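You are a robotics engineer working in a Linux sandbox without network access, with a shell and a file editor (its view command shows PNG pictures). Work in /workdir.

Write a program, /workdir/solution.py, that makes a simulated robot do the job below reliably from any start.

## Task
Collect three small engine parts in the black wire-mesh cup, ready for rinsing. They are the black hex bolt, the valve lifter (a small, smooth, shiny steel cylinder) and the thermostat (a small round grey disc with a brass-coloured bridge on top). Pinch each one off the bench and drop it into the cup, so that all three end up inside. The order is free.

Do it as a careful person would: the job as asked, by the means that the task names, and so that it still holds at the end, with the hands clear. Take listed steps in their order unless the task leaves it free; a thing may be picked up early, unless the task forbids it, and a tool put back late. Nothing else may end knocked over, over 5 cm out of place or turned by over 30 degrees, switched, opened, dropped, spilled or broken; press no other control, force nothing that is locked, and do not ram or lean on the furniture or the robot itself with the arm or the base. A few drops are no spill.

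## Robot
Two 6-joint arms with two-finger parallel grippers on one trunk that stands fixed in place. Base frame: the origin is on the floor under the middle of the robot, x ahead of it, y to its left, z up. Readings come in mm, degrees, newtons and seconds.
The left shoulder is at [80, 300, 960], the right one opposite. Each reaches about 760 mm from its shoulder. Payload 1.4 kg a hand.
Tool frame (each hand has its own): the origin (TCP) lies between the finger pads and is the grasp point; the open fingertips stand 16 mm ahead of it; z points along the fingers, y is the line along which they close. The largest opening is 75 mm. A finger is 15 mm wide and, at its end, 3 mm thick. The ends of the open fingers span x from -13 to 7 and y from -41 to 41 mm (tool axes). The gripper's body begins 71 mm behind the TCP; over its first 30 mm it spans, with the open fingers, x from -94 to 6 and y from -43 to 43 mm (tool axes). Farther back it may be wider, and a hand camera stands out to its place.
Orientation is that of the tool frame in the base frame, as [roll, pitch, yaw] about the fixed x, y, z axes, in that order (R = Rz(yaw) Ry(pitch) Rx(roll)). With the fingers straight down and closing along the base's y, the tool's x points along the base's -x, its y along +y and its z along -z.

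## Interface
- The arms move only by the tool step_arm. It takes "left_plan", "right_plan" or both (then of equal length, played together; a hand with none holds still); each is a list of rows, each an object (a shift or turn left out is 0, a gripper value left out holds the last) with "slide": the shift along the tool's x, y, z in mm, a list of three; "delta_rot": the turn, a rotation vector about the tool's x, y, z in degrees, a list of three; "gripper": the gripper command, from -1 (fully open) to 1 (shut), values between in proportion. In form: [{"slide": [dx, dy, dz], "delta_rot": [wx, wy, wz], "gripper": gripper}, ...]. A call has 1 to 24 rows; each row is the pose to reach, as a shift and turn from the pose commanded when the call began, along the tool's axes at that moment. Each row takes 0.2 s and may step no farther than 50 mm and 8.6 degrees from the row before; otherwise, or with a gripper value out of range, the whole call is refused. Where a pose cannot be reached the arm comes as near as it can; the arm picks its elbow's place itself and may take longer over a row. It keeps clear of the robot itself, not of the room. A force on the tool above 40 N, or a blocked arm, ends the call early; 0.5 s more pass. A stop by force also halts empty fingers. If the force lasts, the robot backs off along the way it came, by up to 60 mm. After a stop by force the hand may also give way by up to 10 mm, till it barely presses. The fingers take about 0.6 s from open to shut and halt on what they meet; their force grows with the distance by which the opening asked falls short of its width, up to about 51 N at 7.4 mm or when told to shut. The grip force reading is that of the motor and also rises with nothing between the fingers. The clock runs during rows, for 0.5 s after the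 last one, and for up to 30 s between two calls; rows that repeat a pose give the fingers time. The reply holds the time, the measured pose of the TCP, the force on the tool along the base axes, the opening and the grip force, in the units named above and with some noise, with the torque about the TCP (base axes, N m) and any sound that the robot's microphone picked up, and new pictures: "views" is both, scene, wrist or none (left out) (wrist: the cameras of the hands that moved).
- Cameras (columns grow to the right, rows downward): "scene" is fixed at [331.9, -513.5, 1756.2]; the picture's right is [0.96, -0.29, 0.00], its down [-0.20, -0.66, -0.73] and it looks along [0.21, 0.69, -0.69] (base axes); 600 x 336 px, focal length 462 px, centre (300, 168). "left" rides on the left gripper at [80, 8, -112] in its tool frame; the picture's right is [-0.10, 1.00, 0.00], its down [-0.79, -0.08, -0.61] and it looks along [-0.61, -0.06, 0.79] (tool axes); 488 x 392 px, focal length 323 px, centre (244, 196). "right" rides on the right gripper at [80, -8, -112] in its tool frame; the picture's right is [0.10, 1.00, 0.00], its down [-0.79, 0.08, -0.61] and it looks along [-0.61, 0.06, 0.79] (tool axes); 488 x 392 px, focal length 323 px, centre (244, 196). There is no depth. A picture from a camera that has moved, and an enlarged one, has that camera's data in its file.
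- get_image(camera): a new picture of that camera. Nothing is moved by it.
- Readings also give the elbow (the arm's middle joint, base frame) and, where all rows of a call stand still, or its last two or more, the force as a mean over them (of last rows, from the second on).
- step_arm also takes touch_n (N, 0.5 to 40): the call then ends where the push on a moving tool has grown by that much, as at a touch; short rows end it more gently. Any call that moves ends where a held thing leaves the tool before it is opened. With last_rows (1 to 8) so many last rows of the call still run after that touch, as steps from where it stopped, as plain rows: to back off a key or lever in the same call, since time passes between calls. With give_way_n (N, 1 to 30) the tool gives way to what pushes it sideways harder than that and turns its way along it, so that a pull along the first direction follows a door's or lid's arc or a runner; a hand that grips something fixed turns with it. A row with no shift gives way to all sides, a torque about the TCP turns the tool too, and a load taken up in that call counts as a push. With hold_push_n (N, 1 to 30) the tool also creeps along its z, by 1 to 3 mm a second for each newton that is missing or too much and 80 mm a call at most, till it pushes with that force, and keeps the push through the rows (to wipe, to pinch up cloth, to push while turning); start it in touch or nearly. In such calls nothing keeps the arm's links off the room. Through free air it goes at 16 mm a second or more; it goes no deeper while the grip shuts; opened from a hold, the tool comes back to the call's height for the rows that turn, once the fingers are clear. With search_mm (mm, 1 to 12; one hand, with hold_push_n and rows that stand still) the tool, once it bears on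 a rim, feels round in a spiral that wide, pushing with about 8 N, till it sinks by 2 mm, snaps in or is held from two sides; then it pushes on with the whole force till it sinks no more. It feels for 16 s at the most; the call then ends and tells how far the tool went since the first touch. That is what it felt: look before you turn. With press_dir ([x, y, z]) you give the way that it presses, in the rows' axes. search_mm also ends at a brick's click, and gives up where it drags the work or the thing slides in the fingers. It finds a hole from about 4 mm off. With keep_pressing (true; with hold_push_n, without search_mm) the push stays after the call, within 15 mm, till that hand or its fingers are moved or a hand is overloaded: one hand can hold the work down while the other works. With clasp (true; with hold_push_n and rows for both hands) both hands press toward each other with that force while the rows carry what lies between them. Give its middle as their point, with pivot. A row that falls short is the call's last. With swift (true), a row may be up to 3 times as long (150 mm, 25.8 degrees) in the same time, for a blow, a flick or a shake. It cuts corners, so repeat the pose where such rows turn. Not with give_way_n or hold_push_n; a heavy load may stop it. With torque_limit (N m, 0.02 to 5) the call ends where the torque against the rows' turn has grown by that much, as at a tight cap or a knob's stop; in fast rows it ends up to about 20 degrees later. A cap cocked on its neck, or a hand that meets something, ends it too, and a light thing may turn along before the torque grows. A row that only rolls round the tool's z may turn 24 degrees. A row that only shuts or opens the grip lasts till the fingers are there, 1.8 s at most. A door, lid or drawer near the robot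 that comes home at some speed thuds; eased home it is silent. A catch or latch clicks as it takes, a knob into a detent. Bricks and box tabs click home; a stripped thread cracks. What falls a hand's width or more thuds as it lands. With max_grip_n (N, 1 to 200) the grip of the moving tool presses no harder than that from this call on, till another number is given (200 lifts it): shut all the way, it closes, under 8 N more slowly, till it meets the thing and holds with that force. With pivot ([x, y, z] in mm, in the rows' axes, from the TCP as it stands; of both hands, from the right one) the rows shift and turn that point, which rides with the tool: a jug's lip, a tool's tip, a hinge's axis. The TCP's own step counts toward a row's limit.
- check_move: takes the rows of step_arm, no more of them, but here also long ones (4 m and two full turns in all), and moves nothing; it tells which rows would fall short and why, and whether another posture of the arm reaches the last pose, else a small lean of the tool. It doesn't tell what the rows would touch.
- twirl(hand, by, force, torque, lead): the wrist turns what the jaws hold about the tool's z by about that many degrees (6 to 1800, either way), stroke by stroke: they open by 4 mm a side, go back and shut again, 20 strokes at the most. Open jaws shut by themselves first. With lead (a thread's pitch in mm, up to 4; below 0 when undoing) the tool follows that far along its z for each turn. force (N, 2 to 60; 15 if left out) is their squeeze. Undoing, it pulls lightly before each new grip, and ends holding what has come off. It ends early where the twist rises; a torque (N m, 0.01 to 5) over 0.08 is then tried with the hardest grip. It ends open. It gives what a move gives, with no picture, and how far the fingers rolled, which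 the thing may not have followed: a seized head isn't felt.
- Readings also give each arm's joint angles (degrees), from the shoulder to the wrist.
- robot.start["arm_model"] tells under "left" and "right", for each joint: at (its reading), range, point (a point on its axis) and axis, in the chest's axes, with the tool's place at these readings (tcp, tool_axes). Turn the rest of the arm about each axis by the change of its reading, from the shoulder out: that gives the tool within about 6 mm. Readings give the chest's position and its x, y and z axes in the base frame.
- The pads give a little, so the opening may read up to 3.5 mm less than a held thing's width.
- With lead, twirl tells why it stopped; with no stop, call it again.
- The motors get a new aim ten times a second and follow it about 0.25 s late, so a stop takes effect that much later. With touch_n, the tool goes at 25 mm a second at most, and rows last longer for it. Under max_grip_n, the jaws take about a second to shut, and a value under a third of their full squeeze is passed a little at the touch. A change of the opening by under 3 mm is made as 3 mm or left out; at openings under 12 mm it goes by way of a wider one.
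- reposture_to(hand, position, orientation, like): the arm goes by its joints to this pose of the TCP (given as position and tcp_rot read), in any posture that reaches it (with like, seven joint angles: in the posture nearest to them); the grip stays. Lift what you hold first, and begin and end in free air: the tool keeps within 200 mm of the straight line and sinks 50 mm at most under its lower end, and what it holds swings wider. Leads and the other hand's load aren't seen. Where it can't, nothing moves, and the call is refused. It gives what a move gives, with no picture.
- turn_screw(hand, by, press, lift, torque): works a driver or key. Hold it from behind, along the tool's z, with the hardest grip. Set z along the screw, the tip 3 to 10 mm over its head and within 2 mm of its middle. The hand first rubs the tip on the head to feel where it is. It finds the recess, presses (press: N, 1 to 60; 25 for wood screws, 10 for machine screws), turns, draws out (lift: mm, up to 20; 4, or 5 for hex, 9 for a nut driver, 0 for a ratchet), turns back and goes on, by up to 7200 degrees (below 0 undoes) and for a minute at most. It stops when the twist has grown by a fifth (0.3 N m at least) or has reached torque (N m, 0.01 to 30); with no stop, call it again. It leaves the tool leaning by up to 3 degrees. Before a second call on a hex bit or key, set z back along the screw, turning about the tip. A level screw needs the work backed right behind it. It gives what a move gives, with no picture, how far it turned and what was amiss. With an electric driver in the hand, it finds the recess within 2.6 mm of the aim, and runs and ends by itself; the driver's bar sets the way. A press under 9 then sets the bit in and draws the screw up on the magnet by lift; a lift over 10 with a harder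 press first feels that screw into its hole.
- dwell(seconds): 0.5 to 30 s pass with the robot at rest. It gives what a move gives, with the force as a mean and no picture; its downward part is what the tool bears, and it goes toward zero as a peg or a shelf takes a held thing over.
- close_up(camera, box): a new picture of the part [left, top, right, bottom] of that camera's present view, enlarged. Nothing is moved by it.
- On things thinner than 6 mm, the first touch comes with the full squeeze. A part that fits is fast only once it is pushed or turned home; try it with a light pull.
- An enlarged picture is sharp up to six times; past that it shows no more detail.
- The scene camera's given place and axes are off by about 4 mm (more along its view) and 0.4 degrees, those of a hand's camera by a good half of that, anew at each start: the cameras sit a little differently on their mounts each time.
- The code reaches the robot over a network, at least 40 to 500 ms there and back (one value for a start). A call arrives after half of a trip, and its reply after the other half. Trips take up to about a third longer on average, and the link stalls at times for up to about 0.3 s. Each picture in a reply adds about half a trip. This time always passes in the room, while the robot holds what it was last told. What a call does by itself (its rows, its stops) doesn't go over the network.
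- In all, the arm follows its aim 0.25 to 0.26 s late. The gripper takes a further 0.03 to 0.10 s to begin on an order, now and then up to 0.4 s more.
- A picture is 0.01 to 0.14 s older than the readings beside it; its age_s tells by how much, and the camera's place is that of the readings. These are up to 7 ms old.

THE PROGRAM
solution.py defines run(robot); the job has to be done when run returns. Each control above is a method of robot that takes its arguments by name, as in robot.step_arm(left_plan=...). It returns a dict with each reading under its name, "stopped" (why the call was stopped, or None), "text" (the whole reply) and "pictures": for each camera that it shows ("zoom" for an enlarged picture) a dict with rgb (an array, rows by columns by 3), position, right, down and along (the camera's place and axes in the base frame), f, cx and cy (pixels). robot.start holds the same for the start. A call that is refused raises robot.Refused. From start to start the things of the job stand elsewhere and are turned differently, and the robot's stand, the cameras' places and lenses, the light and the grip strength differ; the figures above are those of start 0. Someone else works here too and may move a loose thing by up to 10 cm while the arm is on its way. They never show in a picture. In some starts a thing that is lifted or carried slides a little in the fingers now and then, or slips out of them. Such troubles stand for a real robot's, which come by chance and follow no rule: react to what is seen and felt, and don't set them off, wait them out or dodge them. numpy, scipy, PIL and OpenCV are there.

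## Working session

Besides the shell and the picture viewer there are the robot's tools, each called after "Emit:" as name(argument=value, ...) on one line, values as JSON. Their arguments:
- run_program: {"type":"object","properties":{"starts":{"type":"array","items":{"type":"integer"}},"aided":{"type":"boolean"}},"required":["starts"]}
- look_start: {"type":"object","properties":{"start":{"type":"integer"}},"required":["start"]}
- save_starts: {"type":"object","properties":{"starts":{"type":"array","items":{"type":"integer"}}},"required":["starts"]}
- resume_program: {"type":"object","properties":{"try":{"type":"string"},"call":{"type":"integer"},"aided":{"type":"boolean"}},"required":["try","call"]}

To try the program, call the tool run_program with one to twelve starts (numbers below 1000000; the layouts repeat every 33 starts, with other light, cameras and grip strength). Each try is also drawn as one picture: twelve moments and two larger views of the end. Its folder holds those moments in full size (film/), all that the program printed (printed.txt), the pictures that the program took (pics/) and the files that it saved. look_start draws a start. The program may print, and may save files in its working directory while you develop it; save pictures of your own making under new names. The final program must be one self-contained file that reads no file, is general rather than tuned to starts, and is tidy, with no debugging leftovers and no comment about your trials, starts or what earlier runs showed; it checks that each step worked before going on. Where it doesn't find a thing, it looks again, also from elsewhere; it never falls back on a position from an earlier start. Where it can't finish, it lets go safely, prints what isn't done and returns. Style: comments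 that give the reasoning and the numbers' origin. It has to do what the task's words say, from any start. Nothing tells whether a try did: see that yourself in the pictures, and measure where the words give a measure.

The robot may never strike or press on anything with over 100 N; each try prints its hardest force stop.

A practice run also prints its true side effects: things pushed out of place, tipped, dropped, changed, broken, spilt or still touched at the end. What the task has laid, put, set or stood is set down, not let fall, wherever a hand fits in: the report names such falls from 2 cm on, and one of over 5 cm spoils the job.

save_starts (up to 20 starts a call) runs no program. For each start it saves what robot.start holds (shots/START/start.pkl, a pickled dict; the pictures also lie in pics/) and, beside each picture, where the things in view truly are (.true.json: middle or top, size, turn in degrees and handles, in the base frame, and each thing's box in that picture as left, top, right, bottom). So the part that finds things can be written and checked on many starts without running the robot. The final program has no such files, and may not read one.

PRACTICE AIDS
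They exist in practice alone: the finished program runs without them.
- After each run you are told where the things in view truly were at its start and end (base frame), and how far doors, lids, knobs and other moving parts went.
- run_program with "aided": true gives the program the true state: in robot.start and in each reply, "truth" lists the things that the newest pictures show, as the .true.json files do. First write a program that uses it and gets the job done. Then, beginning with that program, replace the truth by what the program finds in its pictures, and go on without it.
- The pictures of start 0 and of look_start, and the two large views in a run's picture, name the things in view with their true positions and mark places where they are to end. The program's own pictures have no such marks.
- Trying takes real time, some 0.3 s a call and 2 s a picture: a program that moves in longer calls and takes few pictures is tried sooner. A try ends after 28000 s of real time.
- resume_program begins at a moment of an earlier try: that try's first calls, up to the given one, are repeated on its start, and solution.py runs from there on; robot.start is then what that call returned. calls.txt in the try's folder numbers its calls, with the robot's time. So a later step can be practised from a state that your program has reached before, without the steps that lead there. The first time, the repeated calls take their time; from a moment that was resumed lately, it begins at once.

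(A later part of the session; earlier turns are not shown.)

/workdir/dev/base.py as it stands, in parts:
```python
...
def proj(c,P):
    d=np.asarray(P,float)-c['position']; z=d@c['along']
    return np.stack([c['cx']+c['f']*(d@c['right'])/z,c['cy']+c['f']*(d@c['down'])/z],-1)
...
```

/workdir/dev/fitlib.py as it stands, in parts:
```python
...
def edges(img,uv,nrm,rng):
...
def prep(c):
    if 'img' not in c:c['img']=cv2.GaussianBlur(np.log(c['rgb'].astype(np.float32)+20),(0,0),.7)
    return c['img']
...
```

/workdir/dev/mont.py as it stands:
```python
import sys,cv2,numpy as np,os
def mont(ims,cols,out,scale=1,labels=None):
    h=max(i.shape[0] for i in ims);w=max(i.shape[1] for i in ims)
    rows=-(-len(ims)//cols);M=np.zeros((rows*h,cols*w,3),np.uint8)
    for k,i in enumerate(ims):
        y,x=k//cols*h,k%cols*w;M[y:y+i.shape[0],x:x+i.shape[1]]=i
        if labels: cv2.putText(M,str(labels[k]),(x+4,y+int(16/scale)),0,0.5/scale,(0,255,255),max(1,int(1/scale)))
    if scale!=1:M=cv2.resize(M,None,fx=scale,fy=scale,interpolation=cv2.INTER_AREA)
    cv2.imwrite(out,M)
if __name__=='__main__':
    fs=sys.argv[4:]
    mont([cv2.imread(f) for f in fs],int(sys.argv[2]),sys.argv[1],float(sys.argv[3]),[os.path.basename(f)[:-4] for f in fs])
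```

View /workdir/dev/a.png

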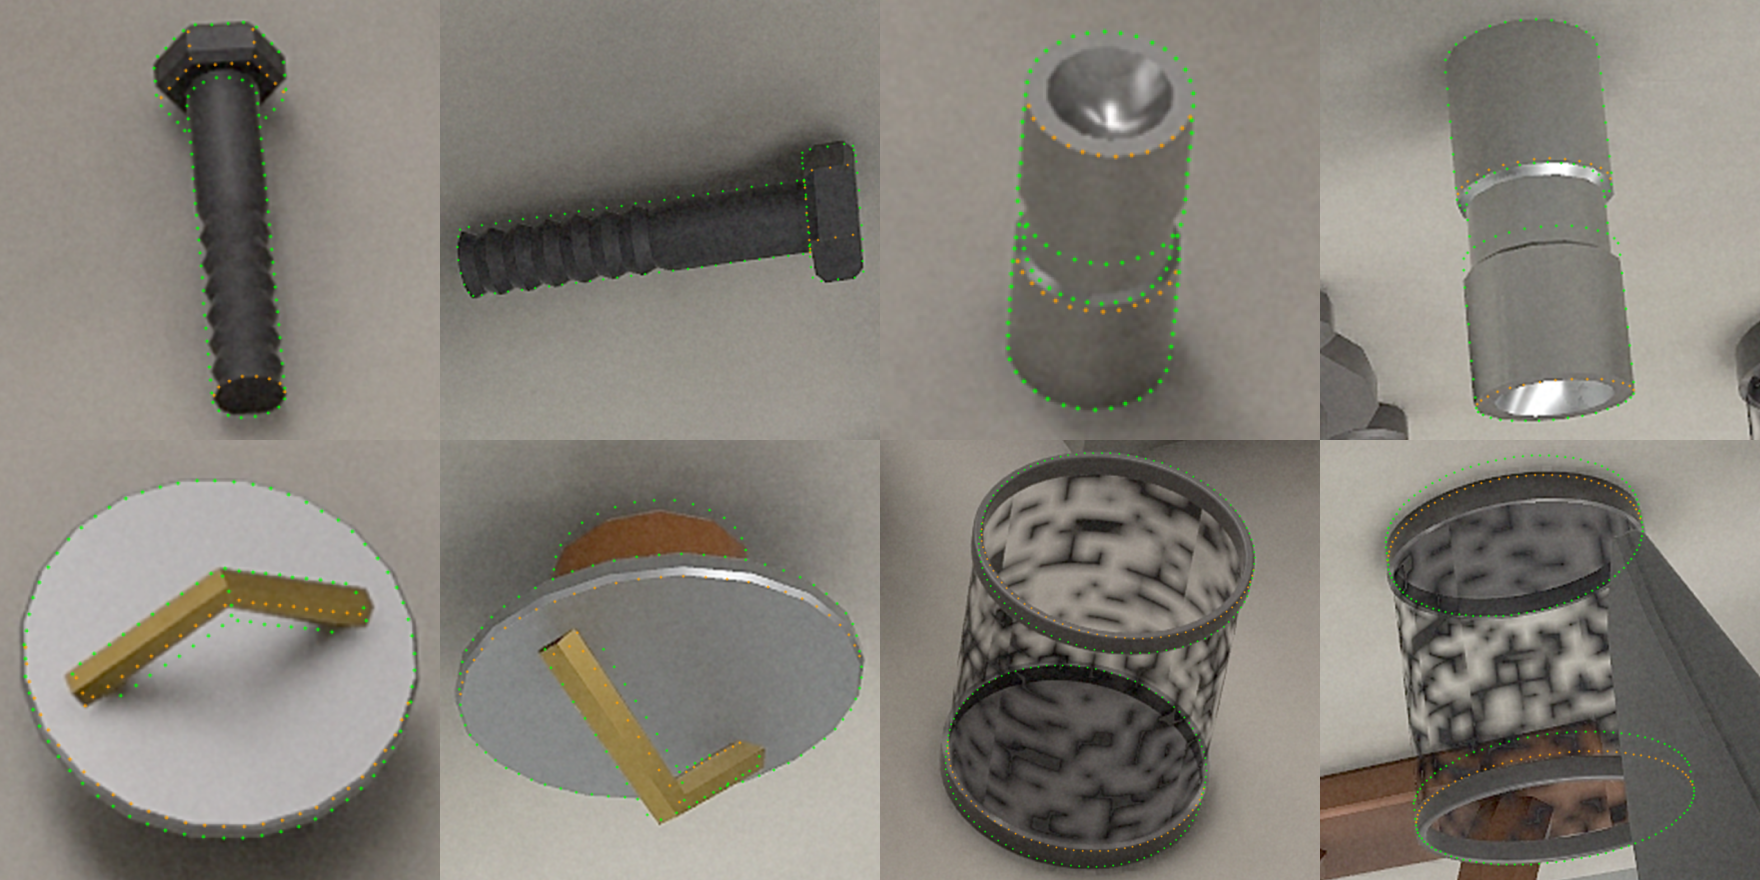

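```bash
cd /workdir; mkdir -p src; cat > src/10_geometry.py <<'E'
import cv2
import numpy as np
from scipy.spatial.transform import Rotation

UP = np.array([0.0, 0.0, 1.0])


def euler(axes, degrees):
    return Rotation.from_euler(axes, degrees, degrees=True).as_matrix()


def turn(rotvec):
    return Rotation.from_rotvec(rotvec, degrees=True).as_matrix()


def rotvec(matrix):
    return Rotation.from_matrix(matrix).as_rotvec(degrees=True)


def unit(v):
    return v / (np.linalg.norm(v, axis=-1, keepdims=True) + 1e-12)


def grid(*axes):
    """Every combination of the given values, one to a row."""
    return np.stack(np.meshgrid(*axes, indexing="ij"), -1).reshape(-1, len(axes)).astype(float)


E
cat > src/40_kinematics.py <<'E'
# ---------------------------------------------------------------- kinematics
# A posture is six angles: swing about the upright, shoulder, elbow, wrist
# pitch, wrist yaw and roll. Lengths and ranges are those of arm_model, which
# is the same for both arms but for signs.

SHOULDER = {"left": np.array([60.0, 300, 960]), "right": np.array([60.0, -300, 960])}
SHOULDER_OFFSET, UPPER_ARM, WRIST_LINK = 20.0, 264.0, 74.0
FOREARM, FOREARM_CRANK = np.hypot(245, 60), np.degrees(np.arctan2(60, 245))
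WRIST_TO_TCP = np.array([44.0, 0, 166.3])
TOOL_LEVEL = euler("y", 90)  # fingers ahead, camera underneath
# The ranges less about 3 degrees, which the friction allowance may use up.
# The elbow stays 9 degrees short of straight, which costs 1.6 mm of reach.
LOWEST = np.array([-140, -85, FOREARM_CRANK + 9, -85, -85, -115])
HIGHEST = np.array([140, 115, 140, 85, 85, 115])


def frames(hand, q):
    """For postures q: the TCP, the tool's axes, and the elbow, wrist and wrist's axes."""
    q = np.atleast_2d(q)
    swing = euler("z", q[:, :1])
    slope = q[:, 1:2] + q[:, 2:3] - 90
    elbow = SHOULDER[hand] + swing @ [SHOULDER_OFFSET, 0, 0] + swing @ euler("y", q[:, 1:2]) @ [0, 0, UPPER_ARM]
    wrist = elbow + swing @ euler("y", slope - FOREARM_CRANK) @ [FOREARM, 0, 0]
    link = swing @ euler("y", slope + q[:, 3:4])
    axes = link @ euler("ZX", q[:, 4:6]) @ TOOL_LEVEL
    return wrist + link @ [WRIST_LINK, 0, 0] + axes @ WRIST_TO_TCP, axes, elbow, wrist, link


def pose_of(hand, q):
    tcp, axes = frames(hand, q)[:2]
    return tcp[0], axes[0]


def postures(hand, tcp, axes):
    """The elbow-up postures for these tool poses, and which of them the arm can take."""
    axes = np.reshape(axes, (-1, 3, 3))
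    centre = tcp - axes @ WRIST_TO_TCP - SHOULDER[hand]
    swing = np.degrees(np.arctan2(centre[:, 1], centre[:, 0]))
    m = euler("z", -swing[:, None]) @ axes @ TOOL_LEVEL.T
    pitch = np.arctan2(-m[:, 2, 0], m[:, 0, 0])
    yaw = np.arcsin(np.clip(m[:, 1, 0], -1, 1))
    roll = np.arctan2(-m[:, 1, 2], m[:, 1, 1])
    out = np.hypot(centre[:, 0], centre[:, 1]) - SHOULDER_OFFSET - WRIST_LINK * np.cos(pitch)
    up = centre[:, 2] + WRIST_LINK * np.sin(pitch)
    span = np.hypot(out, up)

    def corner(a, b, opposite):
        return np.degrees(np.arccos(np.clip((a * a + b * b - opposite ** 2) / (2 * a * b), -1, 1)))

    shoulder = 90 - np.degrees(np.arctan2(up, out)) - corner(UPPER_ARM, span, FOREARM)
    elbow = 180 - corner(UPPER_ARM, FOREARM, span) + FOREARM_CRANK
    q = np.stack([swing, shoulder, elbow, np.degrees(pitch) - shoulder - elbow + 90,
                  np.degrees(yaw), np.degrees(roll)], 1)
    return q, ((q >= LOWEST) & (q <= HIGHEST)).all(1)


def tool_axes(hand, point, lean_yaw_roll):
    """Tool axes at a point: leaning outward from straight down, then yawed and rolled."""
    a = np.atleast_2d(lean_yaw_roll) * [-1.0, 1, 1] + [90, 0, 0]
    away = point - SHOULDER[hand]
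    return euler("z", np.degrees(np.arctan2(away[1], away[0]))) @ euler("YZX", a) @ TOOL_LEVEL


def hand_balls(hand, opening):
    """The hand as balls (x, y, z, radius) in the tool frame, the fingers' first.

    The outline is from the gripper's given spans and from side and top views.
    """
    balls = []
    # Along a finger: z, x of its slanting back, and its thickness.
    for z, back, thick in ((14.5, -7, 3), (5, -15, 5), (-7, -26, 9), (-22, -40, 14),
                           (-38, -56, 20), (-58, -94, 30)):
        r = thick / 2
        for x in np.linspace(6 - r, back + r, 2 + int(-back / 22)):
            balls += [(x, side * (opening / 2 + r), z, r) for side in (-1, 1)]
    balls += [(x, y, -80, 10) for x, y in grid([-85, -58, -30, -3], [-34, -11, 11, 34])]
    balls += [(-82, 0, -102, 18)] + [(-44, 0, z, 31) for z in (-110, -140, -170)]
    side = 9 * np.sign(SHOULDER[hand][1])
    balls += [(x, side, -121, 7) for x in (0, 20, 40, 60)] + [(88, side, -121, 16)]
    return np.array(balls, float)


def arm_balls(hand, q, tool_balls):
    """Centres (posture, ball, xyz) and radii of the hand, the wrist's motors and the forearm."""
    tcp, axes, elbow, wrist, link = frames(hand, q)
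    centres = tcp[:, None] + tool_balls[:, :3] @ axes.transpose(0, 2, 1)
    links = [wrist + link @ [WRIST_LINK, 0, 62], wrist + link @ [30, 0, 20]]
    links += [wrist + (elbow - wrist) * s for s in (0, 0.2, 0.4, 0.7, 1)]
    return np.concatenate([centres, np.stack(links, 1)], 1), np.r_[tool_balls[:, 3], [42] * len(links)]


def distance_to(blocks, points):
    """Distance from points to the nearest block: an upright prism with a rounded oblong foot.

    A block is (x, y, yaw, half length, half width, rounding, z of its top).
    """
    nearest = np.full(points.shape[:-1], 1e3)
    for x, y, yaw, length, width, rounding, top in blocks:
        c, s = np.cos(np.radians(yaw)), np.sin(np.radians(yaw))
        dx, dy = points[..., 0] - x, points[..., 1] - y
        a, b = abs(c * dx + s * dy) - length, abs(c * dy - s * dx) - width
        flat = np.hypot(np.maximum(a, 0), np.maximum(b, 0)) + np.minimum(np.maximum(a, b), 0) - rounding
        above = points[..., 2] - top
        gap = np.hypot(np.maximum(flat, 0), np.maximum(above, 0)) + np.minimum(np.maximum(flat, above), 0)
        nearest = np.minimum(nearest, gap)
    return nearest


E
cat > dev/log.py <<'E'
import pickle
class Log:
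    def __init__(s,robot):
        s.robot=robot; s.log=[('start',{},robot.start)]; s.last=robot.start; s.Refused=robot.Refused; s.start=robot.start
    def __getattr__(s,n):
        def f(**k):
            r=getattr(s.robot,n)(**k); s.log.append((n,k,r))
            if 'left_position' in r: s.last=r
            return r
        return f
    def save(s): pickle.dump(s.log,open('log.pkl','wb'))
E
cat > dev/e4.py <<'E'
def run(robot):
    rb=Log(robot)
    try:
        T={o['name']:o for o in robot.start['truth']};Q={};C={}
        def read(h):return np.array(rb.last[h+'_position']),euler('xyz',rb.last[h+'_tcp_rot'])
        def move(h,q,**k):
            p0,R0=pose_of(h,Q[h]);n=2
            while 1:
                s=np.linspace(0,1,n+1)[:,None];p,R=frames(h,Q[h]+(q-Q[h])*s)[:2]
                if np.linalg.norm(np.diff(p,axis=0),axis=1).max()<46 and np.linalg.norm(rotvec(R[:-1].transpose(0,2,1)@R[1:]),axis=1).max()<7.5:break
                n+=1
            if n>12: move(h,(q+Q[h])/2);return move(h,q,**k)
            rows=[{'slide':(R0.T@(a-p0)).tolist(),'delta_rot':rotvec(R0.T@b).tolist()} for a,b in zip(p[1:],R[1:])]
            r=rb.step_arm(**{h+'_plan':rows+rows[-1:]*(2 if k else 0)},**k);Q[h]=q
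            for o in r['truth']:T[o['name']]=o
            if r['stopped'] or 'reach' in r['text']:print('PROBLEM',r['stopped'],[v for k,v in r.items() if 'reach' in k]);raise SystemError
        for h in SHOULDER:
            p,R=read(h);Q[h]=postures(h,p,R)[0][0]
            move(h,postures(h,np.r_[p[:2],1010],R)[0][0])
            p=SHOULDER[h]+euler('z',Q[h][0])@[330,0,160];R=tool_axes(h,p,[28,0,0])[0]
            move(h,postures(h,p,R)[0][0])
            rb.reposture_to(hand=h,position=p.tolist(),orientation=Rotation.from_matrix(R).as_euler('xyz',degrees=True).tolist(),like=rb.last[h+'_joint angles'])
            q=Q[h].copy();q[0]=85*np.sign(SHOULDER[h][1]);move(h,q);C[h]=q
        rb.get_image(camera='scene')
        for j in range(3):
            for i in range(3):
                for o in rb.close_up(camera='scene',box=[200*i,112*j,200*i+200,112*j+112])['truth']:T[o['name']]=o
        c=robot.start['pictures']['scene']
        for n in ('hex bolt','gummed valve lifter','thermostat','pen pot'):
            d=T[n]['centre']-c['position'];z=d@c['along'];u=300+c['f']*(d@c['right'])/z;v=168+c['f']*(d@c['down'])/z
            w=75 if n=='pen pot' else 50;u=int(np.clip(u,w,600-w));v=int(np.clip(v,w*.56,336-w*.56))
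            rb.close_up(camera='scene',box=[u-w,v-int(w*.56),u+w,v+int(w*.56)])
        rng=np.random.default_rng(int(abs(c['position'][0])*10))
        P=np.array([T[n]['centre'] for n in ('hex bolt','gummed valve lifter','thermostat','pen pot')]);H=T['pen pot']['foot_top_z'][0]
        for h in SHOULDER:
            if np.linalg.norm(P-SHOULDER[h],axis=1).min()>720:continue
            q=C[h].copy();q[0]=0;move(h,q,views='wrist')
            c=robot.start['pictures'][h];p0=np.array(robot.start[h+'_position']);R0=euler('xyz',robot.start[h+'_tcp_rot'])
            A=np.array([c['right'],c['down'],c['along']])@R0;e=R0.T@(c['position']-p0)
            qs=rng.uniform([-70,-5,25,15,-45,-110],[70,50,100,85,45,110],(60000,6));p,R=frames(h,qs)[:2]
            X=(np.einsum('nji,nkj->nki',R,P[None]-p[:,None])-e)@A.T;u=X[...,0]/X[...,2]*323;v=X[...,1]/X[...,2]*323
            seen=((X[...,2]>100)&(X[...,2]<560)&(abs(u)<205)&(v>-165)&(v<-50)).sum(1)
            ok=np.where((seen>=min(3,seen.max()))&(p[:,2]<1150)&(np.linalg.norm((p-SHOULDER[h])[:,:2],axis=1)>310))[0];k=0
            for i in ok:
                B=[(*o['centre'][:2],o['yaw'],o['size'][0]/2,o['size'][1]/2,0,o['foot_top_z'][1]+10) for o in T.values()]
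                cc,r=arm_balls(h,Q[h]+(qs[i]-Q[h])*np.linspace(0,1,20)[:,None],hand_balls(h,75))
                c2,r=arm_balls(h,q+(qs[i]-q)*np.linspace(0,1,20)[:,None],hand_balls(h,75));cc=np.vstack([cc,c2])
                if (np.minimum(distance_to(B,cc),cc[...,2]-H)-r).min()>35:
                    move(h,qs[i],views='wrist');k+=1
                    if k==NV:break
            move(h,q);move(h,C[h])
    except SystemError: pass
    finally: rb.log.append(('truth',T,{'pictures':{}}));rb.save()
NV=7
E
cat src/10_geometry.py src/40_kinematics.py dev/log.py dev/e4.py > solution.py; python3 -c "
exec(open('solution.py').read())
q=np.array([[10,20,60,30,15,40.]]);p,R=frames('left',q)[:2];print(postures('left',p,R))
d=pickle.load(open('shots/17/start.pkl','rb'));print(postures('right',np.array(d['right_position']),euler('xyz',d['right_tcp_rot'])),d['right_joint angles'])
for x in (397,305):print(postures('right',np.array([x,-300,1010]),euler('y',180)))
p=np.array([390,300,1120.]);print(postures('left',p,tool_axes('left',p,[28,0,0])))
"
```

```text
(array([[10., 20., 60., 30., 15., 40.]]), array([ True]))
(array([[-58.92137414,   1.80974853, 102.8092241 ,  76.32655673,
         -0.59664157, -58.81208745]]), array([ True])) [-58.9, 1.8, 0.0, 102.8, 76.3, 90.6, -58.8]
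(array([[ 0.        , 25.64104648, 66.15355828, 88.20539525,  0.        ,
        -0.        ]]), array([False]))
(array([[ 0.        ,  3.9534049 , 93.67901714, 82.36757796,  0.        ,
        -0.        ]]), array([ True]))
(array([[ 0.        ,  4.26010713, 68.59463307, 79.1452598 ,  0.        ,
        -0.        ]]), array([ True]))
```

Emit:
run_program(starts=[1,4,14,17,18,27,31,20], aided=true)

```text
start 1: the program ran to its end; ended at 89 s after 42 calls; force stops 0; side effects: none; picture: runs/006_start1/film.png
truly, at the start (base frame, mm): hex bolt middle [594.0, -35.0, 910.0], turned -39.0 degrees; pen pot middle [556.0, 115.0, 949.0], turned 43.0 degrees; gummed valve lifter middle [521.0, 194.0, 924.0], turned 80.0 degrees; thermostat middle [581.0, -190.0, 910.0], turned 18.0 degrees; timing gear middle [571.0, 274.0, 912.0], turned -89.0 degrees; rocker arm middle [715.0, -357.0, 910.0], turned 4.0 degrees; water pump middle [726.0, -112.0, 946.0], turned -86.0 degrees; twin-cam head middle [746.0, 495.0, 995.0], turned -89.0 degrees
truly, at the end (base frame, mm): hex bolt middle [594.0, -35.0, 910.0], turned -39.0 degrees; pen pot middle [556.0, 115.0, 949.0], turned 43.0 degrees; gummed valve lifter middle [521.0, 194.0, 924.0], turned 80.0 degrees; thermostat middle [581.0, -190.0, 910.0], turned 18.0 degrees

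start 4: the program ran to its end; ended at 66 s after 42 calls; force stops 0; side effects: none; picture: runs/006_start4/film.png
truly, at the start (base frame, mm): hex bolt middle [600.0, 35.0, 915.0], turned 87.0 degrees; pen pot middle [713.0, 114.0, 954.0], turned 102.0 degrees; gummed valve lifter middle [573.0, 221.0, 929.0], turned 55.0 degrees; thermostat middle [619.0, -152.0, 915.0], turned -85.0 degrees; timing gear middle [537.0, 328.0, 917.0], turned -88.0 degrees; rocker arm middle [751.0, -334.0, 915.0], turned 6.0 degrees; twin-cam head middle [706.0, 554.0, 1000.0], turned -87.0 degrees; water pump middle [755.0, -89.0, 951.0], turned -85.0 degrees
truly, at the end (base frame, mm): hex bolt middle [600.0, 35.0, 915.0], turned 87.0 degrees; pen pot middle [713.0, 114.0, 954.0], turned 102.0 degrees; gummed valve lifter middle [573.0, 221.0, 929.0], turned 55.0 degrees; thermostat middle [619.0, -152.0, 915.0], turned -85.0 degrees; oil filter middle [491.0, 746.0, 955.0], turned -81.0 degrees

start 14: the program ran to its end; ended at 62 s after 43 calls; force stops 0; side effects: none; picture: runs/006_start14/film.png
truly, at the start (base frame, mm): hex bolt middle [518.0, -63.0, 902.0], turned -80.0 degrees; pen pot middle [742.0, -15.0, 941.0], turned -29.0 degrees; gummed valve lifter middle [615.0, 168.0, 916.0], turned -42.0 degrees; thermostat middle [526.0, -255.0, 903.0], turned 100.0 degrees; timing gear middle [578.0, 242.0, 904.0], turned -96.0 degrees; ball bearing middle [589.0, 450.0, 901.0], turned -94.0 degrees; rocker arm middle [693.0, -435.0, 903.0], turned -2.0 degrees; water pump middle [733.0, -192.0, 939.0], turned -93.0 degrees; twin-cam head middle [779.0, 441.0, 987.0], turned -96.0 degrees
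truly, at the end (base frame, mm): hex bolt middle [518.0, -63.0, 902.0], turned -80.0 degrees; pen pot middle [742.0, -15.0, 941.0], turned -29.0 degrees; gummed valve lifter middle [615.0, 168.0, 916.0], turned -42.0 degrees; thermostat middle [526.0, -255.0, 903.0], turned 100.0 degrees

start 17: the program ran to its end; ended at 77 s after 44 calls; force stops 0; side effects: none; picture: runs/006_start17/film.png
truly, at the start (base frame, mm): hex bolt middle [543.0, -517.0, 907.0], turned -70.0 degrees; pen pot middle [712.0, -497.0, 946.0], turned -115.0 degrees; gummed valve lifter middle [502.0, -295.0, 921.0], turned -37.0 degrees; thermostat middle [348.0, -529.0, 908.0], turned -101.0 degrees; rocker arm middle [273.0, -806.0, 908.0], turned -48.0 degrees; water pump middle [475.0, -666.0, 944.0], turned -139.0 degrees
truly, at the end (base frame, mm): hex bolt middle [543.0, -517.0, 907.0], turned -70.0 degrees; pen pot middle [712.0, -497.0, 946.0], turned -115.0 degrees; gummed valve lifter middle [502.0, -295.0, 921.0], turned -37.0 degrees; thermostat middle [348.0, -529.0, 908.0], turned -101.0 degrees; rocker arm middle [273.0, -806.0, 908.0], turned -48.0 degrees; water pump middle [475.0, -666.0, 944.0], turned -139.0 degrees

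start 18: the program ran to its end; ended at 83 s after 45 calls; force stops 0; side effects: none; picture: runs/006_start18/film.png
truly, at the start (base frame, mm): hex bolt middle [598.0, 33.0, 911.0], turned 136.0 degrees; pen pot middle [755.0, 121.0, 950.0], turned -43.0 degrees; gummed valve lifter middle [696.0, 219.0, 925.0], turned 162.0 degrees; thermostat middle [657.0, -248.0, 912.0], turned 123.0 degrees; timing gear middle [548.0, 278.0, 913.0], turned -91.0 degrees; ball bearing middle [539.0, 485.0, 910.0], turned -89.0 degrees; twin-cam head middle [730.0, 494.0, 996.0], turned -90.0 degrees; oil filter middle [526.0, 698.0, 951.0], turned -84.0 degrees
truly, at the end (base frame, mm): hex bolt middle [598.0, 33.0, 911.0], turned 136.0 degrees; pen pot middle [755.0, 121.0, 950.0], turned -43.0 degrees; gummed valve lifter middle [696.0, 219.0, 925.0], turned 162.0 degrees; thermostat middle [657.0, -248.0, 912.0], turned 123.0 degrees

start 27: the program ran to its end; ended at 86 s after 43 calls; force stops 0; side effects: none; picture: runs/006_start27/film.png
truly, at the start (base frame, mm): hex bolt middle [483.0, -265.0, 911.0], turned 109.0 degrees; pen pot middle [785.0, -101.0, 950.0], turned -40.0 degrees; gummed valve lifter middle [586.0, -144.0, 925.0], turned 38.0 degrees; thermostat middle [566.0, -342.0, 911.0], turned 96.0 degrees; ball bearing middle [600.0, 261.0, 909.0], turned -98.0 degrees; oil filter middle [622.0, 474.0, 951.0], turned -94.0 degrees; timing gear middle [575.0, 55.0, 913.0], turned -100.0 degrees; twin-cam head middle [790.0, 239.0, 996.0], turned -100.0 degrees; rocker arm middle [648.0, -560.0, 911.0], turned -7.0 degrees
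truly, at the end (base frame, mm): hex bolt middle [483.0, -265.0, 911.0], turned 109.0 degrees; pen pot middle [785.0, -101.0, 950.0], turned -40.0 degrees; gummed valve lifter middle [586.0, -144.0, 925.0], turned 38.0 degrees; thermostat middle [566.0, -342.0, 911.0], turned 96.0 degrees

start 31: the program ran to its end; ended at 73 s after 46 calls; force stops 0; side effects: none; picture: runs/006_start31/film.png
truly, at the start (base frame, mm): hex bolt middle [525.0, 98.0, 903.0], turned 157.0 degrees; pen pot middle [736.0, 88.0, 942.0], turned 45.0 degrees; gummed valve lifter middle [632.0, 214.0, 917.0], turned 140.0 degrees; thermostat middle [515.0, -113.0, 904.0], turned -132.0 degrees; timing gear middle [551.0, 242.0, 905.0], turned -98.0 degrees; ball bearing middle [567.0, 449.0, 902.0], turned -96.0 degrees; water pump middle [736.0, -169.0, 940.0], turned -95.0 degrees; twin-cam head middle [757.0, 435.0, 988.0], turned -97.0 degrees; oil filter middle [579.0, 662.0, 943.0], turned -91.0 degrees
truly, at the end (base frame, mm): hex bolt middle [525.0, 98.0, 903.0], turned 157.0 degrees; pen pot middle [736.0, 88.0, 942.0], turned 45.0 degrees; gummed valve lifter middle [632.0, 214.0, 917.0], turned 140.0 degrees; thermostat middle [515.0, -113.0, 904.0], turned -132.0 degrees

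start 20: the program ran to its end; ended at 69 s after 42 calls; force stops 0; side effects: none; picture: runs/006_start20/film.png
truly, at the start (base frame, mm): hex bolt middle [522.0, -106.0, 903.0], turned 109.0 degrees; pen pot middle [609.0, 62.0, 942.0], turned 87.0 degrees; gummed valve lifter middle [512.0, 94.0, 917.0], turned -105.0 degrees; thermostat middle [526.0, -335.0, 903.0], turned 40.0 degrees; timing gear middle [585.0, 220.0, 905.0], turned -101.0 degrees; ball bearing middle [612.0, 426.0, 902.0], turned -99.0 degrees; rocker arm middle [646.0, -465.0, 903.0], turned -7.0 degrees; water pump middle [705.0, -227.0, 939.0], turned -98.0 degrees; twin-cam head middle [801.0, 402.0, 988.0], turned -100.0 degrees
truly, at the end (base frame, mm): hex bolt middle [522.0, -106.0, 903.0], turned 109.0 degrees; pen pot middle [609.0, 62.0, 942.0], turned 87.0 degrees; gummed valve lifter middle [512.0, 94.0, 917.0], turned -105.0 degrees; thermostat middle [526.0, -335.0, 903.0], turned 40.0 degrees
```

```bash
cd /workdir; cat runs/006_*/printed.txt; cat > dev/t3.py <<'E'
exec(open('dev/fitlib.py').read())
import glob
ims=[];lab=[];hs=[]
for d in sorted(glob.glob('runs/006_*')):
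    L=pickle.load(open(d+'/log.pkl','rb'));T=L[-1][1]
    Z=[r['pictures']['zoom'] for n,k,r in L if n=='close_up'][9:]
    for c,n in zip(Z,('hex bolt','gummed valve lifter','thermostat','pen pot')):
        u=proj(c,T[n]['centre']);s=int(c['f']/np.linalg.norm(c['position']-T[n]['centre'])*(170 if n=='pen pot' else 100))
        ims.append(cv2.resize(cv2.getRectSubPix(c['rgb'][...,::-1].copy(),(s,s),u.tolist()),(190,190),interpolation=cv2.INTER_AREA));lab.append(d[14:])
mont(ims,8,'dev/a.png',1,lab)
E
python3 dev/t3.py
```

```text
(no output)
```

View /workdir/dev/a.png

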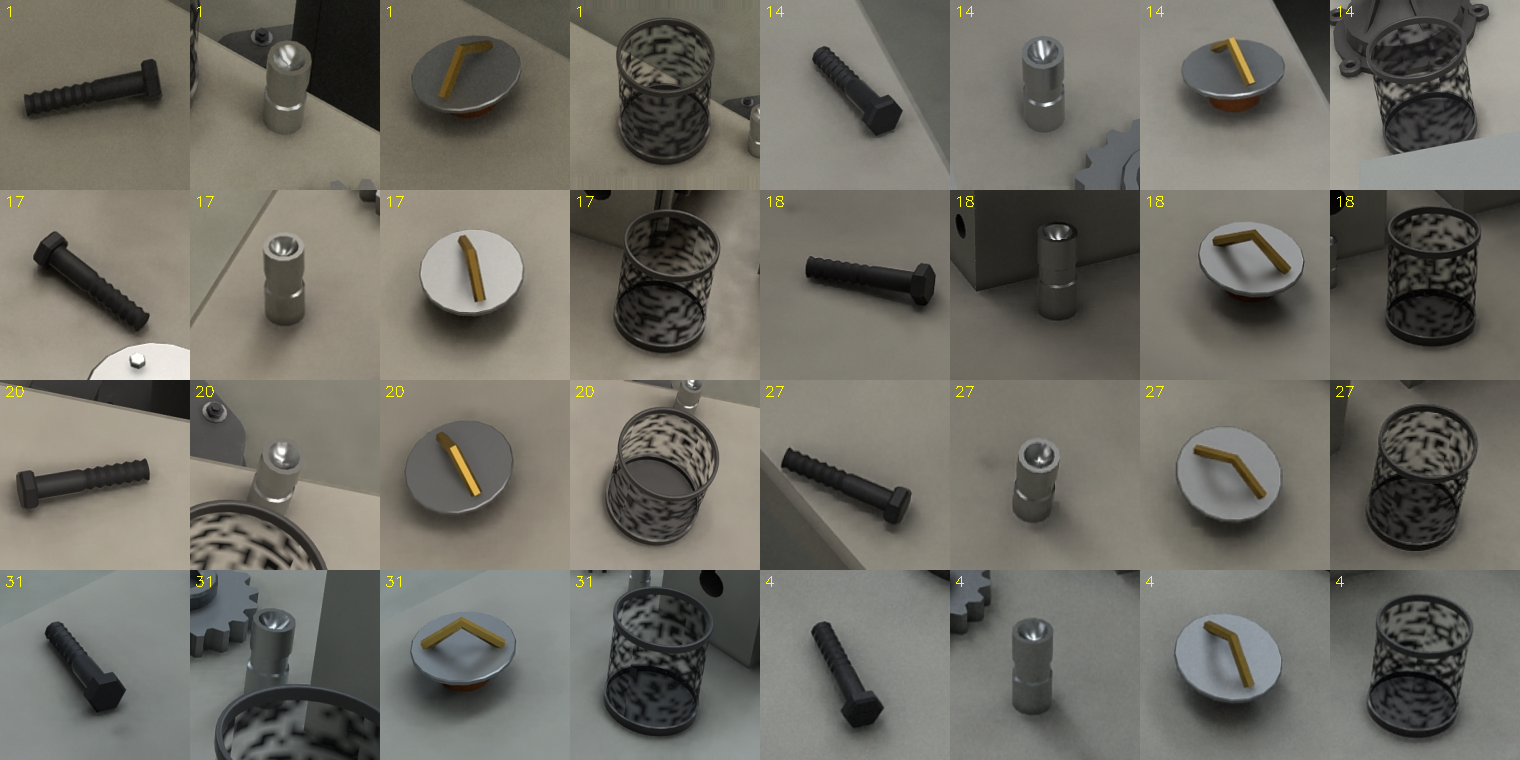

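```bash
cd /workdir; cat > src/20_shapes.py <<'E'
# -------------------------------------------------------------------- shapes
# Light and colour cast vary and steel mirrors its surroundings, so things are
# recognised by their outlines. An edge sample is a row of 13 numbers: its
# place, its direction, the normals of its two faces, and whether it is sharp.


def circle(radius, z, corners=32):
    a = (np.arange(corners) + 0.5) * 2 * np.pi / corners
    return np.c_[radius * np.cos(a), radius * np.sin(a), np.full(corners, z)]


def prism(low, high, spacing=2.5, solid=True):
    """The convex piece between two polygons, as (edge samples, planes of its faces)."""
    n = len(low)
    on = np.vstack([low, low[0], high[0]])
    normals = unit(np.vstack([np.cross(np.roll(low, -1, 0) - low, high - low),
                              np.cross(*np.diff(low[:3], axis=0)), np.cross(*np.diff(high[:3], axis=0))]))
    normals *= np.sign(((on - (low + high).mean(0) / 2) * normals).sum(1))[:, None]
    samples = []
    for i in range(n):
        j = (i + 1) % n
        for a, b, other, sharp in ((low[i], low[j], n, True), (high[i], high[j], n + 1, True),
                                   (low[j], high[j], j, n <= 6)):
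            count = max(1, round(np.linalg.norm(b - a) / spacing))
            samples += [np.r_[a + (b - a) * s, unit(b - a), normals[i], normals[other], sharp]
                        for s in (np.arange(count) + 0.5) / count]
    return np.array(samples), np.c_[normals, (normals * on).sum(1)] if solid else None


def cylinder(radius, z0, z1, corners=32, **how):
    return prism(circle(radius, z0, corners), circle(radius, z1, corners), **how)


def mark(radius, centre, normal=UP, count=24):
    """A circle on a face, such as the mouth of a hole."""
    axes = Rotation.align_vectors([normal], [UP])[0].as_matrix()
    spokes, normals = circle(1, 0, count) @ axes.T, np.tile(normal, (count, 1))
    return np.c_[centre + radius * spokes, np.cross(normal, spokes), normals, normals, np.ones(count)], None


class Shape:
    def __init__(self, *pieces):
        self.samples = np.vstack([samples for samples, _ in pieces])
        self.solids = [planes for _, planes in pieces if planes is not None]

    def visible(self, eye):
        """The edge samples seen from a point, and weights: silhouettes show more surely than creases."""
        s = self.samples
        first, second = (((eye - s[:, :3]) * s[:, k:k + 3]).sum(1) > 0 for k in (6, 9))
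        index = np.flatnonzero((first != second) | (first & (s[:, 12] > 0)))
        for planes in self.solids:
            # Clip the sight lines by the piece, shrunk so that it hides none of its own edges.
            near = s[index, :3] @ planes[:, :3].T - planes[:, 3] + 0.2
            far = planes[:, :3] @ eye - planes[:, 3] + 0.2
            crossing = near / (near - far + 1e-12)
            enter = np.where(near > 0, np.where(far > 0, 9, crossing), 0).max(1)
            leave = np.where((far > 0) & (near <= 0), crossing, 1).min(1)
            index = index[enter >= leave]
        return index, np.where(first != second, 1.0, 0.5)[index]


E
cat > dev/t4.py <<'E'
exec(open('dev/fitlib.py').read())
exec(open('src/10_geometry.py').read());exec(open('src/20_shapes.py').read())
import glob
np.set_printoptions(precision=2)
def bar(s,x0,z0,z1,th,hw):
    d=unit(np.array([s*(z1-z0),0,x0]))*th;y=np.array([0,hw,0]);sq=np.array([-y-d,y-d,y+d,-y+d])
    top=sq.copy();top[:,2]+=top[:,0]*s*(z1-z0)/x0;top[:,0]=0
    return prism(sq+[s*x0,0,z0],top+[0,0,z1],spacing=3.3)
MK={'gummed valve lifter':(lambda d:Shape(cylinder(d[0],0,d[2],spacing=3.5),cylinder(d[1],d[2],d[3],spacing=3.5),cylinder(d[0],d[3],d[4],spacing=3.5),mark(d[5],[0,0,d[4]])),[10.5,9.3,18.5,29.3,48,8]),
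'thermostat':(lambda d:Shape(cylinder(d[0],0,d[1],spacing=3.5),cylinder(d[2],d[1],d[3]),bar(1,*d[4:]),bar(-1,*d[4:])),[12,18,26,21,19.5,22,35.5,1.6,2.5]),
'hex bolt':(lambda d:Shape(cylinder(d[0],d[1],d[2],6,spacing=2.7),cylinder(d[3],d[2],d[4],16,spacing=(d[4]-d[2])/24)),[11,-34.2,-26,5.8,34.2]),
'pen pot':(lambda d:Shape(cylinder(d[0],d[1],d[2],48,solid=False,spacing=9),cylinder(d[3],d[4],d[5],48,solid=False,spacing=9)),[40.5,0,7,40.5,93,99])}
data=[]
for d in sorted(glob.glob('runs/006_*')):
    L=pickle.load(open(d+'/log.pkl','rb'));T=L[-1][1]
    Z=[r['pictures']['zoom'] for n,k,r in L if n=='close_up'][9:]
    data.append((d,T,dict(zip(('hex bolt','gummed valve lifter','thermostat','pen pot'),Z))))
D={n:np.array(v[1],float) for n,v in MK.items()};names=list(MK)
off=np.cumsum([0]+[len(D[n]) for n in names]);nd=off[-1]+2
x=np.r_[np.concatenate([D[n] for n in names]),1.5,9,np.zeros(18*len(data))];x0=x.copy()
sig=np.r_[[3]*nd,np.tile([4,4,6,.4,.4,.4]+[.3]*12,len(data))]
def geom(x,k,n):
    d,T,Z=data[k];e=x[nd+18*k:][:18];o=T[n];c=Z[n]
    R=euler('z',o['yaw']);t=np.array(o['centre'][:2]+[o['foot_top_z'][0]])+np.r_[e[6+2*names.index(n):][:2],e[17]]
    if n=='hex bolt':R=R@euler('y',90+x[nd-2]);t[2]+=x[nd-1]
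    W=turn(e[3:6]);return c,W@R,W@(t-c['position'])+c['position']+e[:3]
shp=lambda x,n:MK[n][0](x[off[names.index(n)]:off[names.index(n)+1]])
# coarse start: rotation search
for k in range(len(data)):
    best=[]
    S=0
    for n in names:
        c,R,t=geom(x,k,n);s=shp(x,n);i,w=s.visible(R.T@(c['position']-t));P=s.samples[i];uv=proj(c,P[:,:3]@R.T+t);tn=unit(proj(c,(P[:,:3]+.1*P[:,3:6])@R.T+t)-uv)
        g=cv2.GaussianBlur(prep(c).mean(2),(0,0),1.5);gy,gx=np.gradient(g);G=grid(np.arange(-1.2,1.2,.03),np.arange(-1.2,1.2,.03))
        U=(uv[None]+np.radians(G)[:,None]*c['f']-.5).astype(np.float32)
        m=abs(cv2.remap(gx,U[...,0],U[...,1],1)*tn[:,1]-cv2.remap(gy,U[...,0],U[...,1],1)*tn[:,0]);S=S+np.minimum(m,.06).mean(1)
    a,b=G[S.argmax()];x[nd+18*k+3:nd+18*k+6]=a*c['down']-b*c['right']
for rng in (6,5,4,4,3,3,2.5,2,2,2):
    A=np.diag(1/sig**2);b=(x-x0)/sig**2;st={}
    for ni,n in enumerate(names):
        s=shp(x,n);sd={j:shp(x+np.eye(len(x))[j]*.002,n) for j in range(off[ni],off[ni+1])}
        for k in range(len(data)):
            c,R,t=geom(x,k,n);i,w=s.visible(R.T@(c['position']-t));P=s.samples[i];uv=proj(c,P[:,:3]@R.T+t);tn=unit(proj(c,(P[:,:3]+.1*P[:,3:6])@R.T+t)-uv);nr=tn[:,::-1]*[1,-1]
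            dd,ww=edges(prep(c),uv,nr,rng);w=w*ww/(1+(dd/(rng/3))**2);J=np.zeros((len(i),len(x)))
            for j in sd:
                if len(sd[j].samples)==len(s.samples):J[:,j]=((proj(c,sd[j].samples[i,:3]@R.T+t)-uv)*nr).sum(1)/.002
            for j in [nd-2,nd-1]+list(range(nd+18*k,nd+18*k+18)):
                _,R2,t2=geom(x+np.eye(len(x))[j]*.002,k,n);J[:,j]=((proj(c,P[:,:3]@R2.T+t2)-uv)*nr).sum(1)/.002
            if rng>4:J[:,:nd]=0
            A+=J.T@(J*w[:,None]);b-=J.T@(w*dd);st.setdefault(n,[]).append(np.median(abs(dd)))
    x-=np.linalg.solve(A,b)
for ni,n in enumerate(names):print(n,x[off[ni]:off[ni+1]],np.array(st[n]))
print(x[nd-2:nd]);print(x[nd:].reshape(-1,18)[:,:6])
ims=[]
for k in (1,4):
  for n in names:
    c,R,t=geom(x,k,n);s=shp(x,n);i,w=s.visible(R.T@(c['position']-t));U=proj(c,s.samples[i,:3]@R.T+t)
    m=(U.min(0)+U.max(0))/2;sc=400/((U.max(0)-U.min(0)).max()+20)
    im=cv2.warpAffine((255*(c['rgb'][...,::-1]/255)**.65).astype(np.uint8),np.c_[np.eye(2)*sc,200-(m-.5)*sc],(400,400),flags=cv2.INTER_CUBIC)
    for u,o in zip((U-m)*sc+200,w):cv2.circle(im,(round(u[0]),round(u[1])),1,(0,255,0) if o==1 else (0,160,255),-1)
    ims.append(im)
mont(ims,4,'dev/a.png')
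E
python3 dev/t4.py
```

```text
gummed valve lifter [10.55 10.46 19.88 30.86 48.04  7.8 ] [0.39 0.2  0.16 0.18 0.25 0.13 0.18 0.19]
thermostat [13.11 16.6  26.34 19.74 20.37 20.13 34.57  1.25  2.61] [0.74 0.48 0.26 0.28 0.47 0.43 0.39 0.36]
hex bolt [ 10.56 -33.89 -26.43   5.57  33.84] [0.74 0.44 0.41 0.43 0.43 0.28 0.58 0.41]
pen pot [40.3   0.27  8.31 40.85 91.24 97.48] [0.32 0.4  0.27 0.31 0.28 0.39 0.35 0.29]
[3.7  7.21]
[[ 1.84 -1.76  7.99  0.09 -0.06 -0.28]
 [ 1.72  0.93  0.21 -0.33  0.26  0.05]
 [-3.59  0.5   6.06 -0.06 -0.03 -0.12]
 [ 4.01  2.2   0.05 -0.05 -0.57  0.15]
 [-2.91  1.97  5.8  -0.51 -0.45 -0.07]
 [ 0.11  1.6   2.59  0.    0.37 -0.1 ]
 [-3.83  2.96 -0.49 -0.11  0.14  0.3 ]
 [ 0.28 -1.77  2.07 -0.02  0.26  0.28]]
```

View /workdir/dev/a.png

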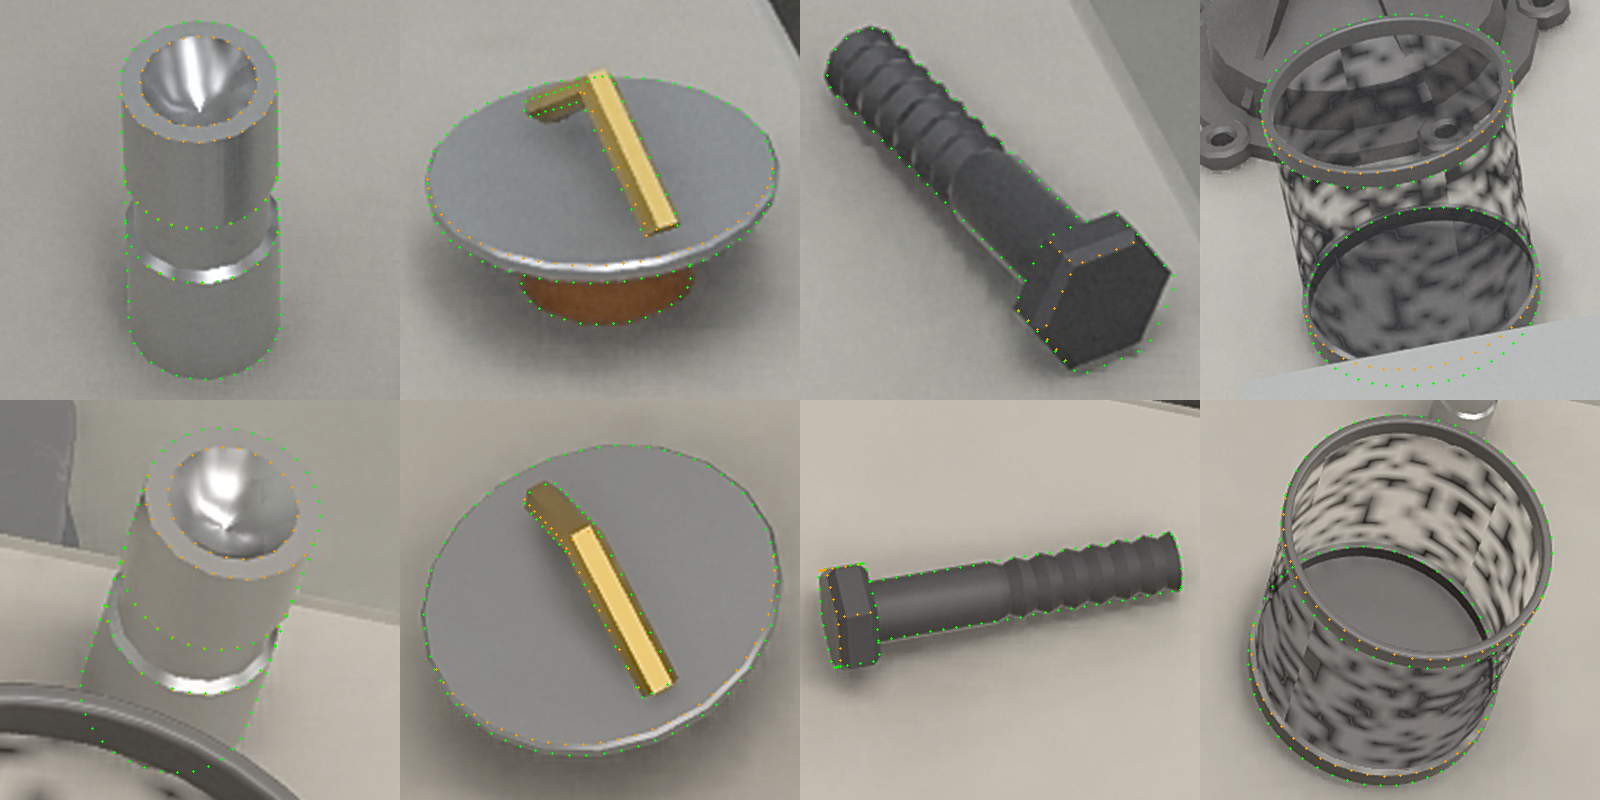

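```bash
cd /workdir; cat > src/25_kinds.py <<'E'
def bridge_bar(side):
    """Half of the thermostat's bridge: a 5 x 3 mm bar that rises 14.4 mm over 20.4 mm."""
    foot = np.array([[-0.8, -2.5, -1.2], [-0.8, 2.5, -1.2], [0.8, 2.5, 1.2], [0.8, -2.5, 1.2]])
    return prism((foot + [20.4, 0, 1.8]) * [side, 1, 1], foot * [0, 1, 1.47] + [0, 0, 16.2])


def head_end():
    """The end of the cylinder head: x runs out of its end face, y out of its back."""
    foot = np.array([[0.0, -65, 0], [0, 45, 0], [-480, 45, 0], [-480, -65, 0]])
    samples, planes = prism(foot, foot + 190 * UP, spacing=6)
    return Shape((samples[samples[:, 0] > -200], planes),
                 *[mark(24, [x, -10, 192]) for x in (-75, -185)],
                 *[mark(44, [x, -65, 95], [0, -1, 0], 40) for x in (-75, -185)],
                 mark(12, [0, -10, 60], [1, 0, 0], 12))


SHAPES = {
    "lifter": Shape(cylinder(10.5, -24, -4.5), cylinder(9.3, -4.5, 6.5), cylinder(10.5, 6.5, 24),
                    mark(7.8, 24 * UP)),
    "bolt": Shape(cylinder(10.6, -34, -26.4, 6), cylinder(5.7, -27, 34, 16)),
    "thermostat": Shape(cylinder(13, -18.5, -1), cylinder(26.2, -1.5, 1.5), bridge_bar(1), bridge_bar(-1)),
    "cup": Shape(cylinder(40.4, -49, -41, 48, solid=False, spacing=5),
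                 cylinder(40.7, 42, 48.7, 48, solid=False, spacing=5)),
    "gear": Shape(cylinder(41, -12, 2, spacing=8), cylinder(20, 1, 12, spacing=4), mark(13, 12 * UP)),
    "pump": Shape(cylinder(67, -45, -37, spacing=7), cylinder(33, 35, 41, spacing=3)),
    "head": head_end(),
}
E
cat > src/30_vision.py <<'E'
# -------------------------------------------------------------------- vision

# Pictures are compared in log brightness, where an edge is as strong in shade
# as in light. Grain gives slopes of about 0.004 a pixel; from three times
# that an edge counts, and a stronger one counts little more.
EDGE_SLOPE = 0.012


class View:
    """A picture with its camera. The rows of `axes` are the picture's right, down and along."""

    def __init__(self, picture):
        self.rgb = np.ascontiguousarray(picture["rgb"])
        self.eye = np.array(picture["position"], float)
        self.axes = Rotation.from_matrix([picture[k] for k in ("right", "down", "along")]).as_matrix()
        self.focal = float(picture["f"])
        self.centre = np.array([picture["cx"], picture["cy"]]) - 0.5  # to array indices
        self.log = np.log(self.rgb.astype(np.float32) + 20)
        self.clear = np.ones(self.rgb.shape[:2], np.float32)  # 0 where the hand is in the way

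    def project(self, points):
        local = (points - self.eye) @ self.axes.T
        return self.centre + self.focal * local[..., :2] / np.maximum(local[..., 2:], 1e-3)

    def rays(self, pixels):
        flat = (np.atleast_2d(pixels) - self.centre) / self.focal
        return unit(np.c_[flat, np.ones(len(flat))] @ self.axes)

    def sees(self, points):
        return sample(self.clear, self.project(np.atleast_2d(points)), cv2.BORDER_CONSTANT) > 0.99


def sample(image, pixels, border=cv2.BORDER_REPLICATE):
    maps = np.clip(pixels, -1e4, 1e4).astype(np.float32).reshape(len(pixels), -1, 2)
    values = cv2.remap(image, maps, None, cv2.INTER_LINEAR, borderMode=border)
    return values.reshape(pixels.shape[:-1] + image.shape[2:])


E
cat > dev/lib.py <<'E'
import sys,glob,pickle,time
sys.path.insert(0,'/workdir/dev')
from mont import mont
for f in sorted(glob.glob('/workdir/src/*.py')):exec(compile(open(f).read(),f,'exec'))
np.set_printoptions(precision=1,suppress=True,linewidth=190)
NAME={'hex bolt':'bolt','gummed valve lifter':'lifter','thermostat':'thermostat','pen pot':'cup','timing gear':'gear','water pump':'pump','twin-cam head':'head'}
def true_pose(o):
    k=NAME[o['name']];R=euler('z',o['yaw']);t=np.array(o['centre'][:2]+[o['foot_top_z'][0]])
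    t=t+R@{'bolt':[0,0,7.5],'lifter':[0,0,24],'thermostat':[0,0,18.5],'cup':[0,0,49],'gear':[0,0,12],'pump':[-28,0,45],'head':[240,0,0]}[k]
    if k=='bolt':R=R@euler('y',93.5)
    return k,R,t
def overlay(v,items,k=1):
    im=cv2.resize((255*(v.rgb[...,::-1]/255)**.65).astype(np.uint8),None,fx=k,fy=k,interpolation=cv2.INTER_CUBIC);U=[]
    for n,R,t in items:
        i,w=SHAPES[n].visible(R.T@(v.eye-t));U.append((v.project(SHAPES[n].samples[i,:3]@R.T+t)+.5)*k-.5)
        for u,o in zip(np.clip(U[-1],-9999,9999),w):cv2.circle(im,(round(u[0]),round(u[1])),1,(0,255,0) if o==1 else (0,160,255),-1)
    return im,U
def crop(im,U,size=300,pad=15):
    m=(U.min(0)+U.max(0))/2;h=int((U.max(0)-U.min(0)).max()+2*pad)
    return cv2.resize(cv2.getRectSubPix(im,(h,h),m.tolist()),(size,size),interpolation=cv2.INTER_AREA)
def mosaic9(L):
    Z=[r['pictures']['zoom'] for n,k,r in L if n=='close_up'][:9]
    return View({**Z[0],'rgb':np.vstack([np.hstack([z['rgb'] for z in Z[j:j+3]]) for j in (0,3,6)])})
E
cat > dev/t5.py <<'E'
exec(open('dev/lib.py').read())
ims=[]
for s,e in ((31,[-3.83,2.96,-.49,-.11,.14,.3]),(4,[.28,-1.77,2.07,-.02,.26,.28])):
    L=pickle.load(open(f'runs/006_start{s}/log.pkl','rb'));T=L[-1][1];v=mosaic9(L);v.eye-=e[:3];v.axes=v.axes@turn(e[3:])
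    im,U=overlay(v,[true_pose(T[n]) for n in ('timing gear','water pump','twin-cam head')],2)
    ims+=[crop(im,u,480,40) for u in U]
mont(ims,3,'dev/a.png')
E
python3 dev/t5.py
```

```text
(no output)
```

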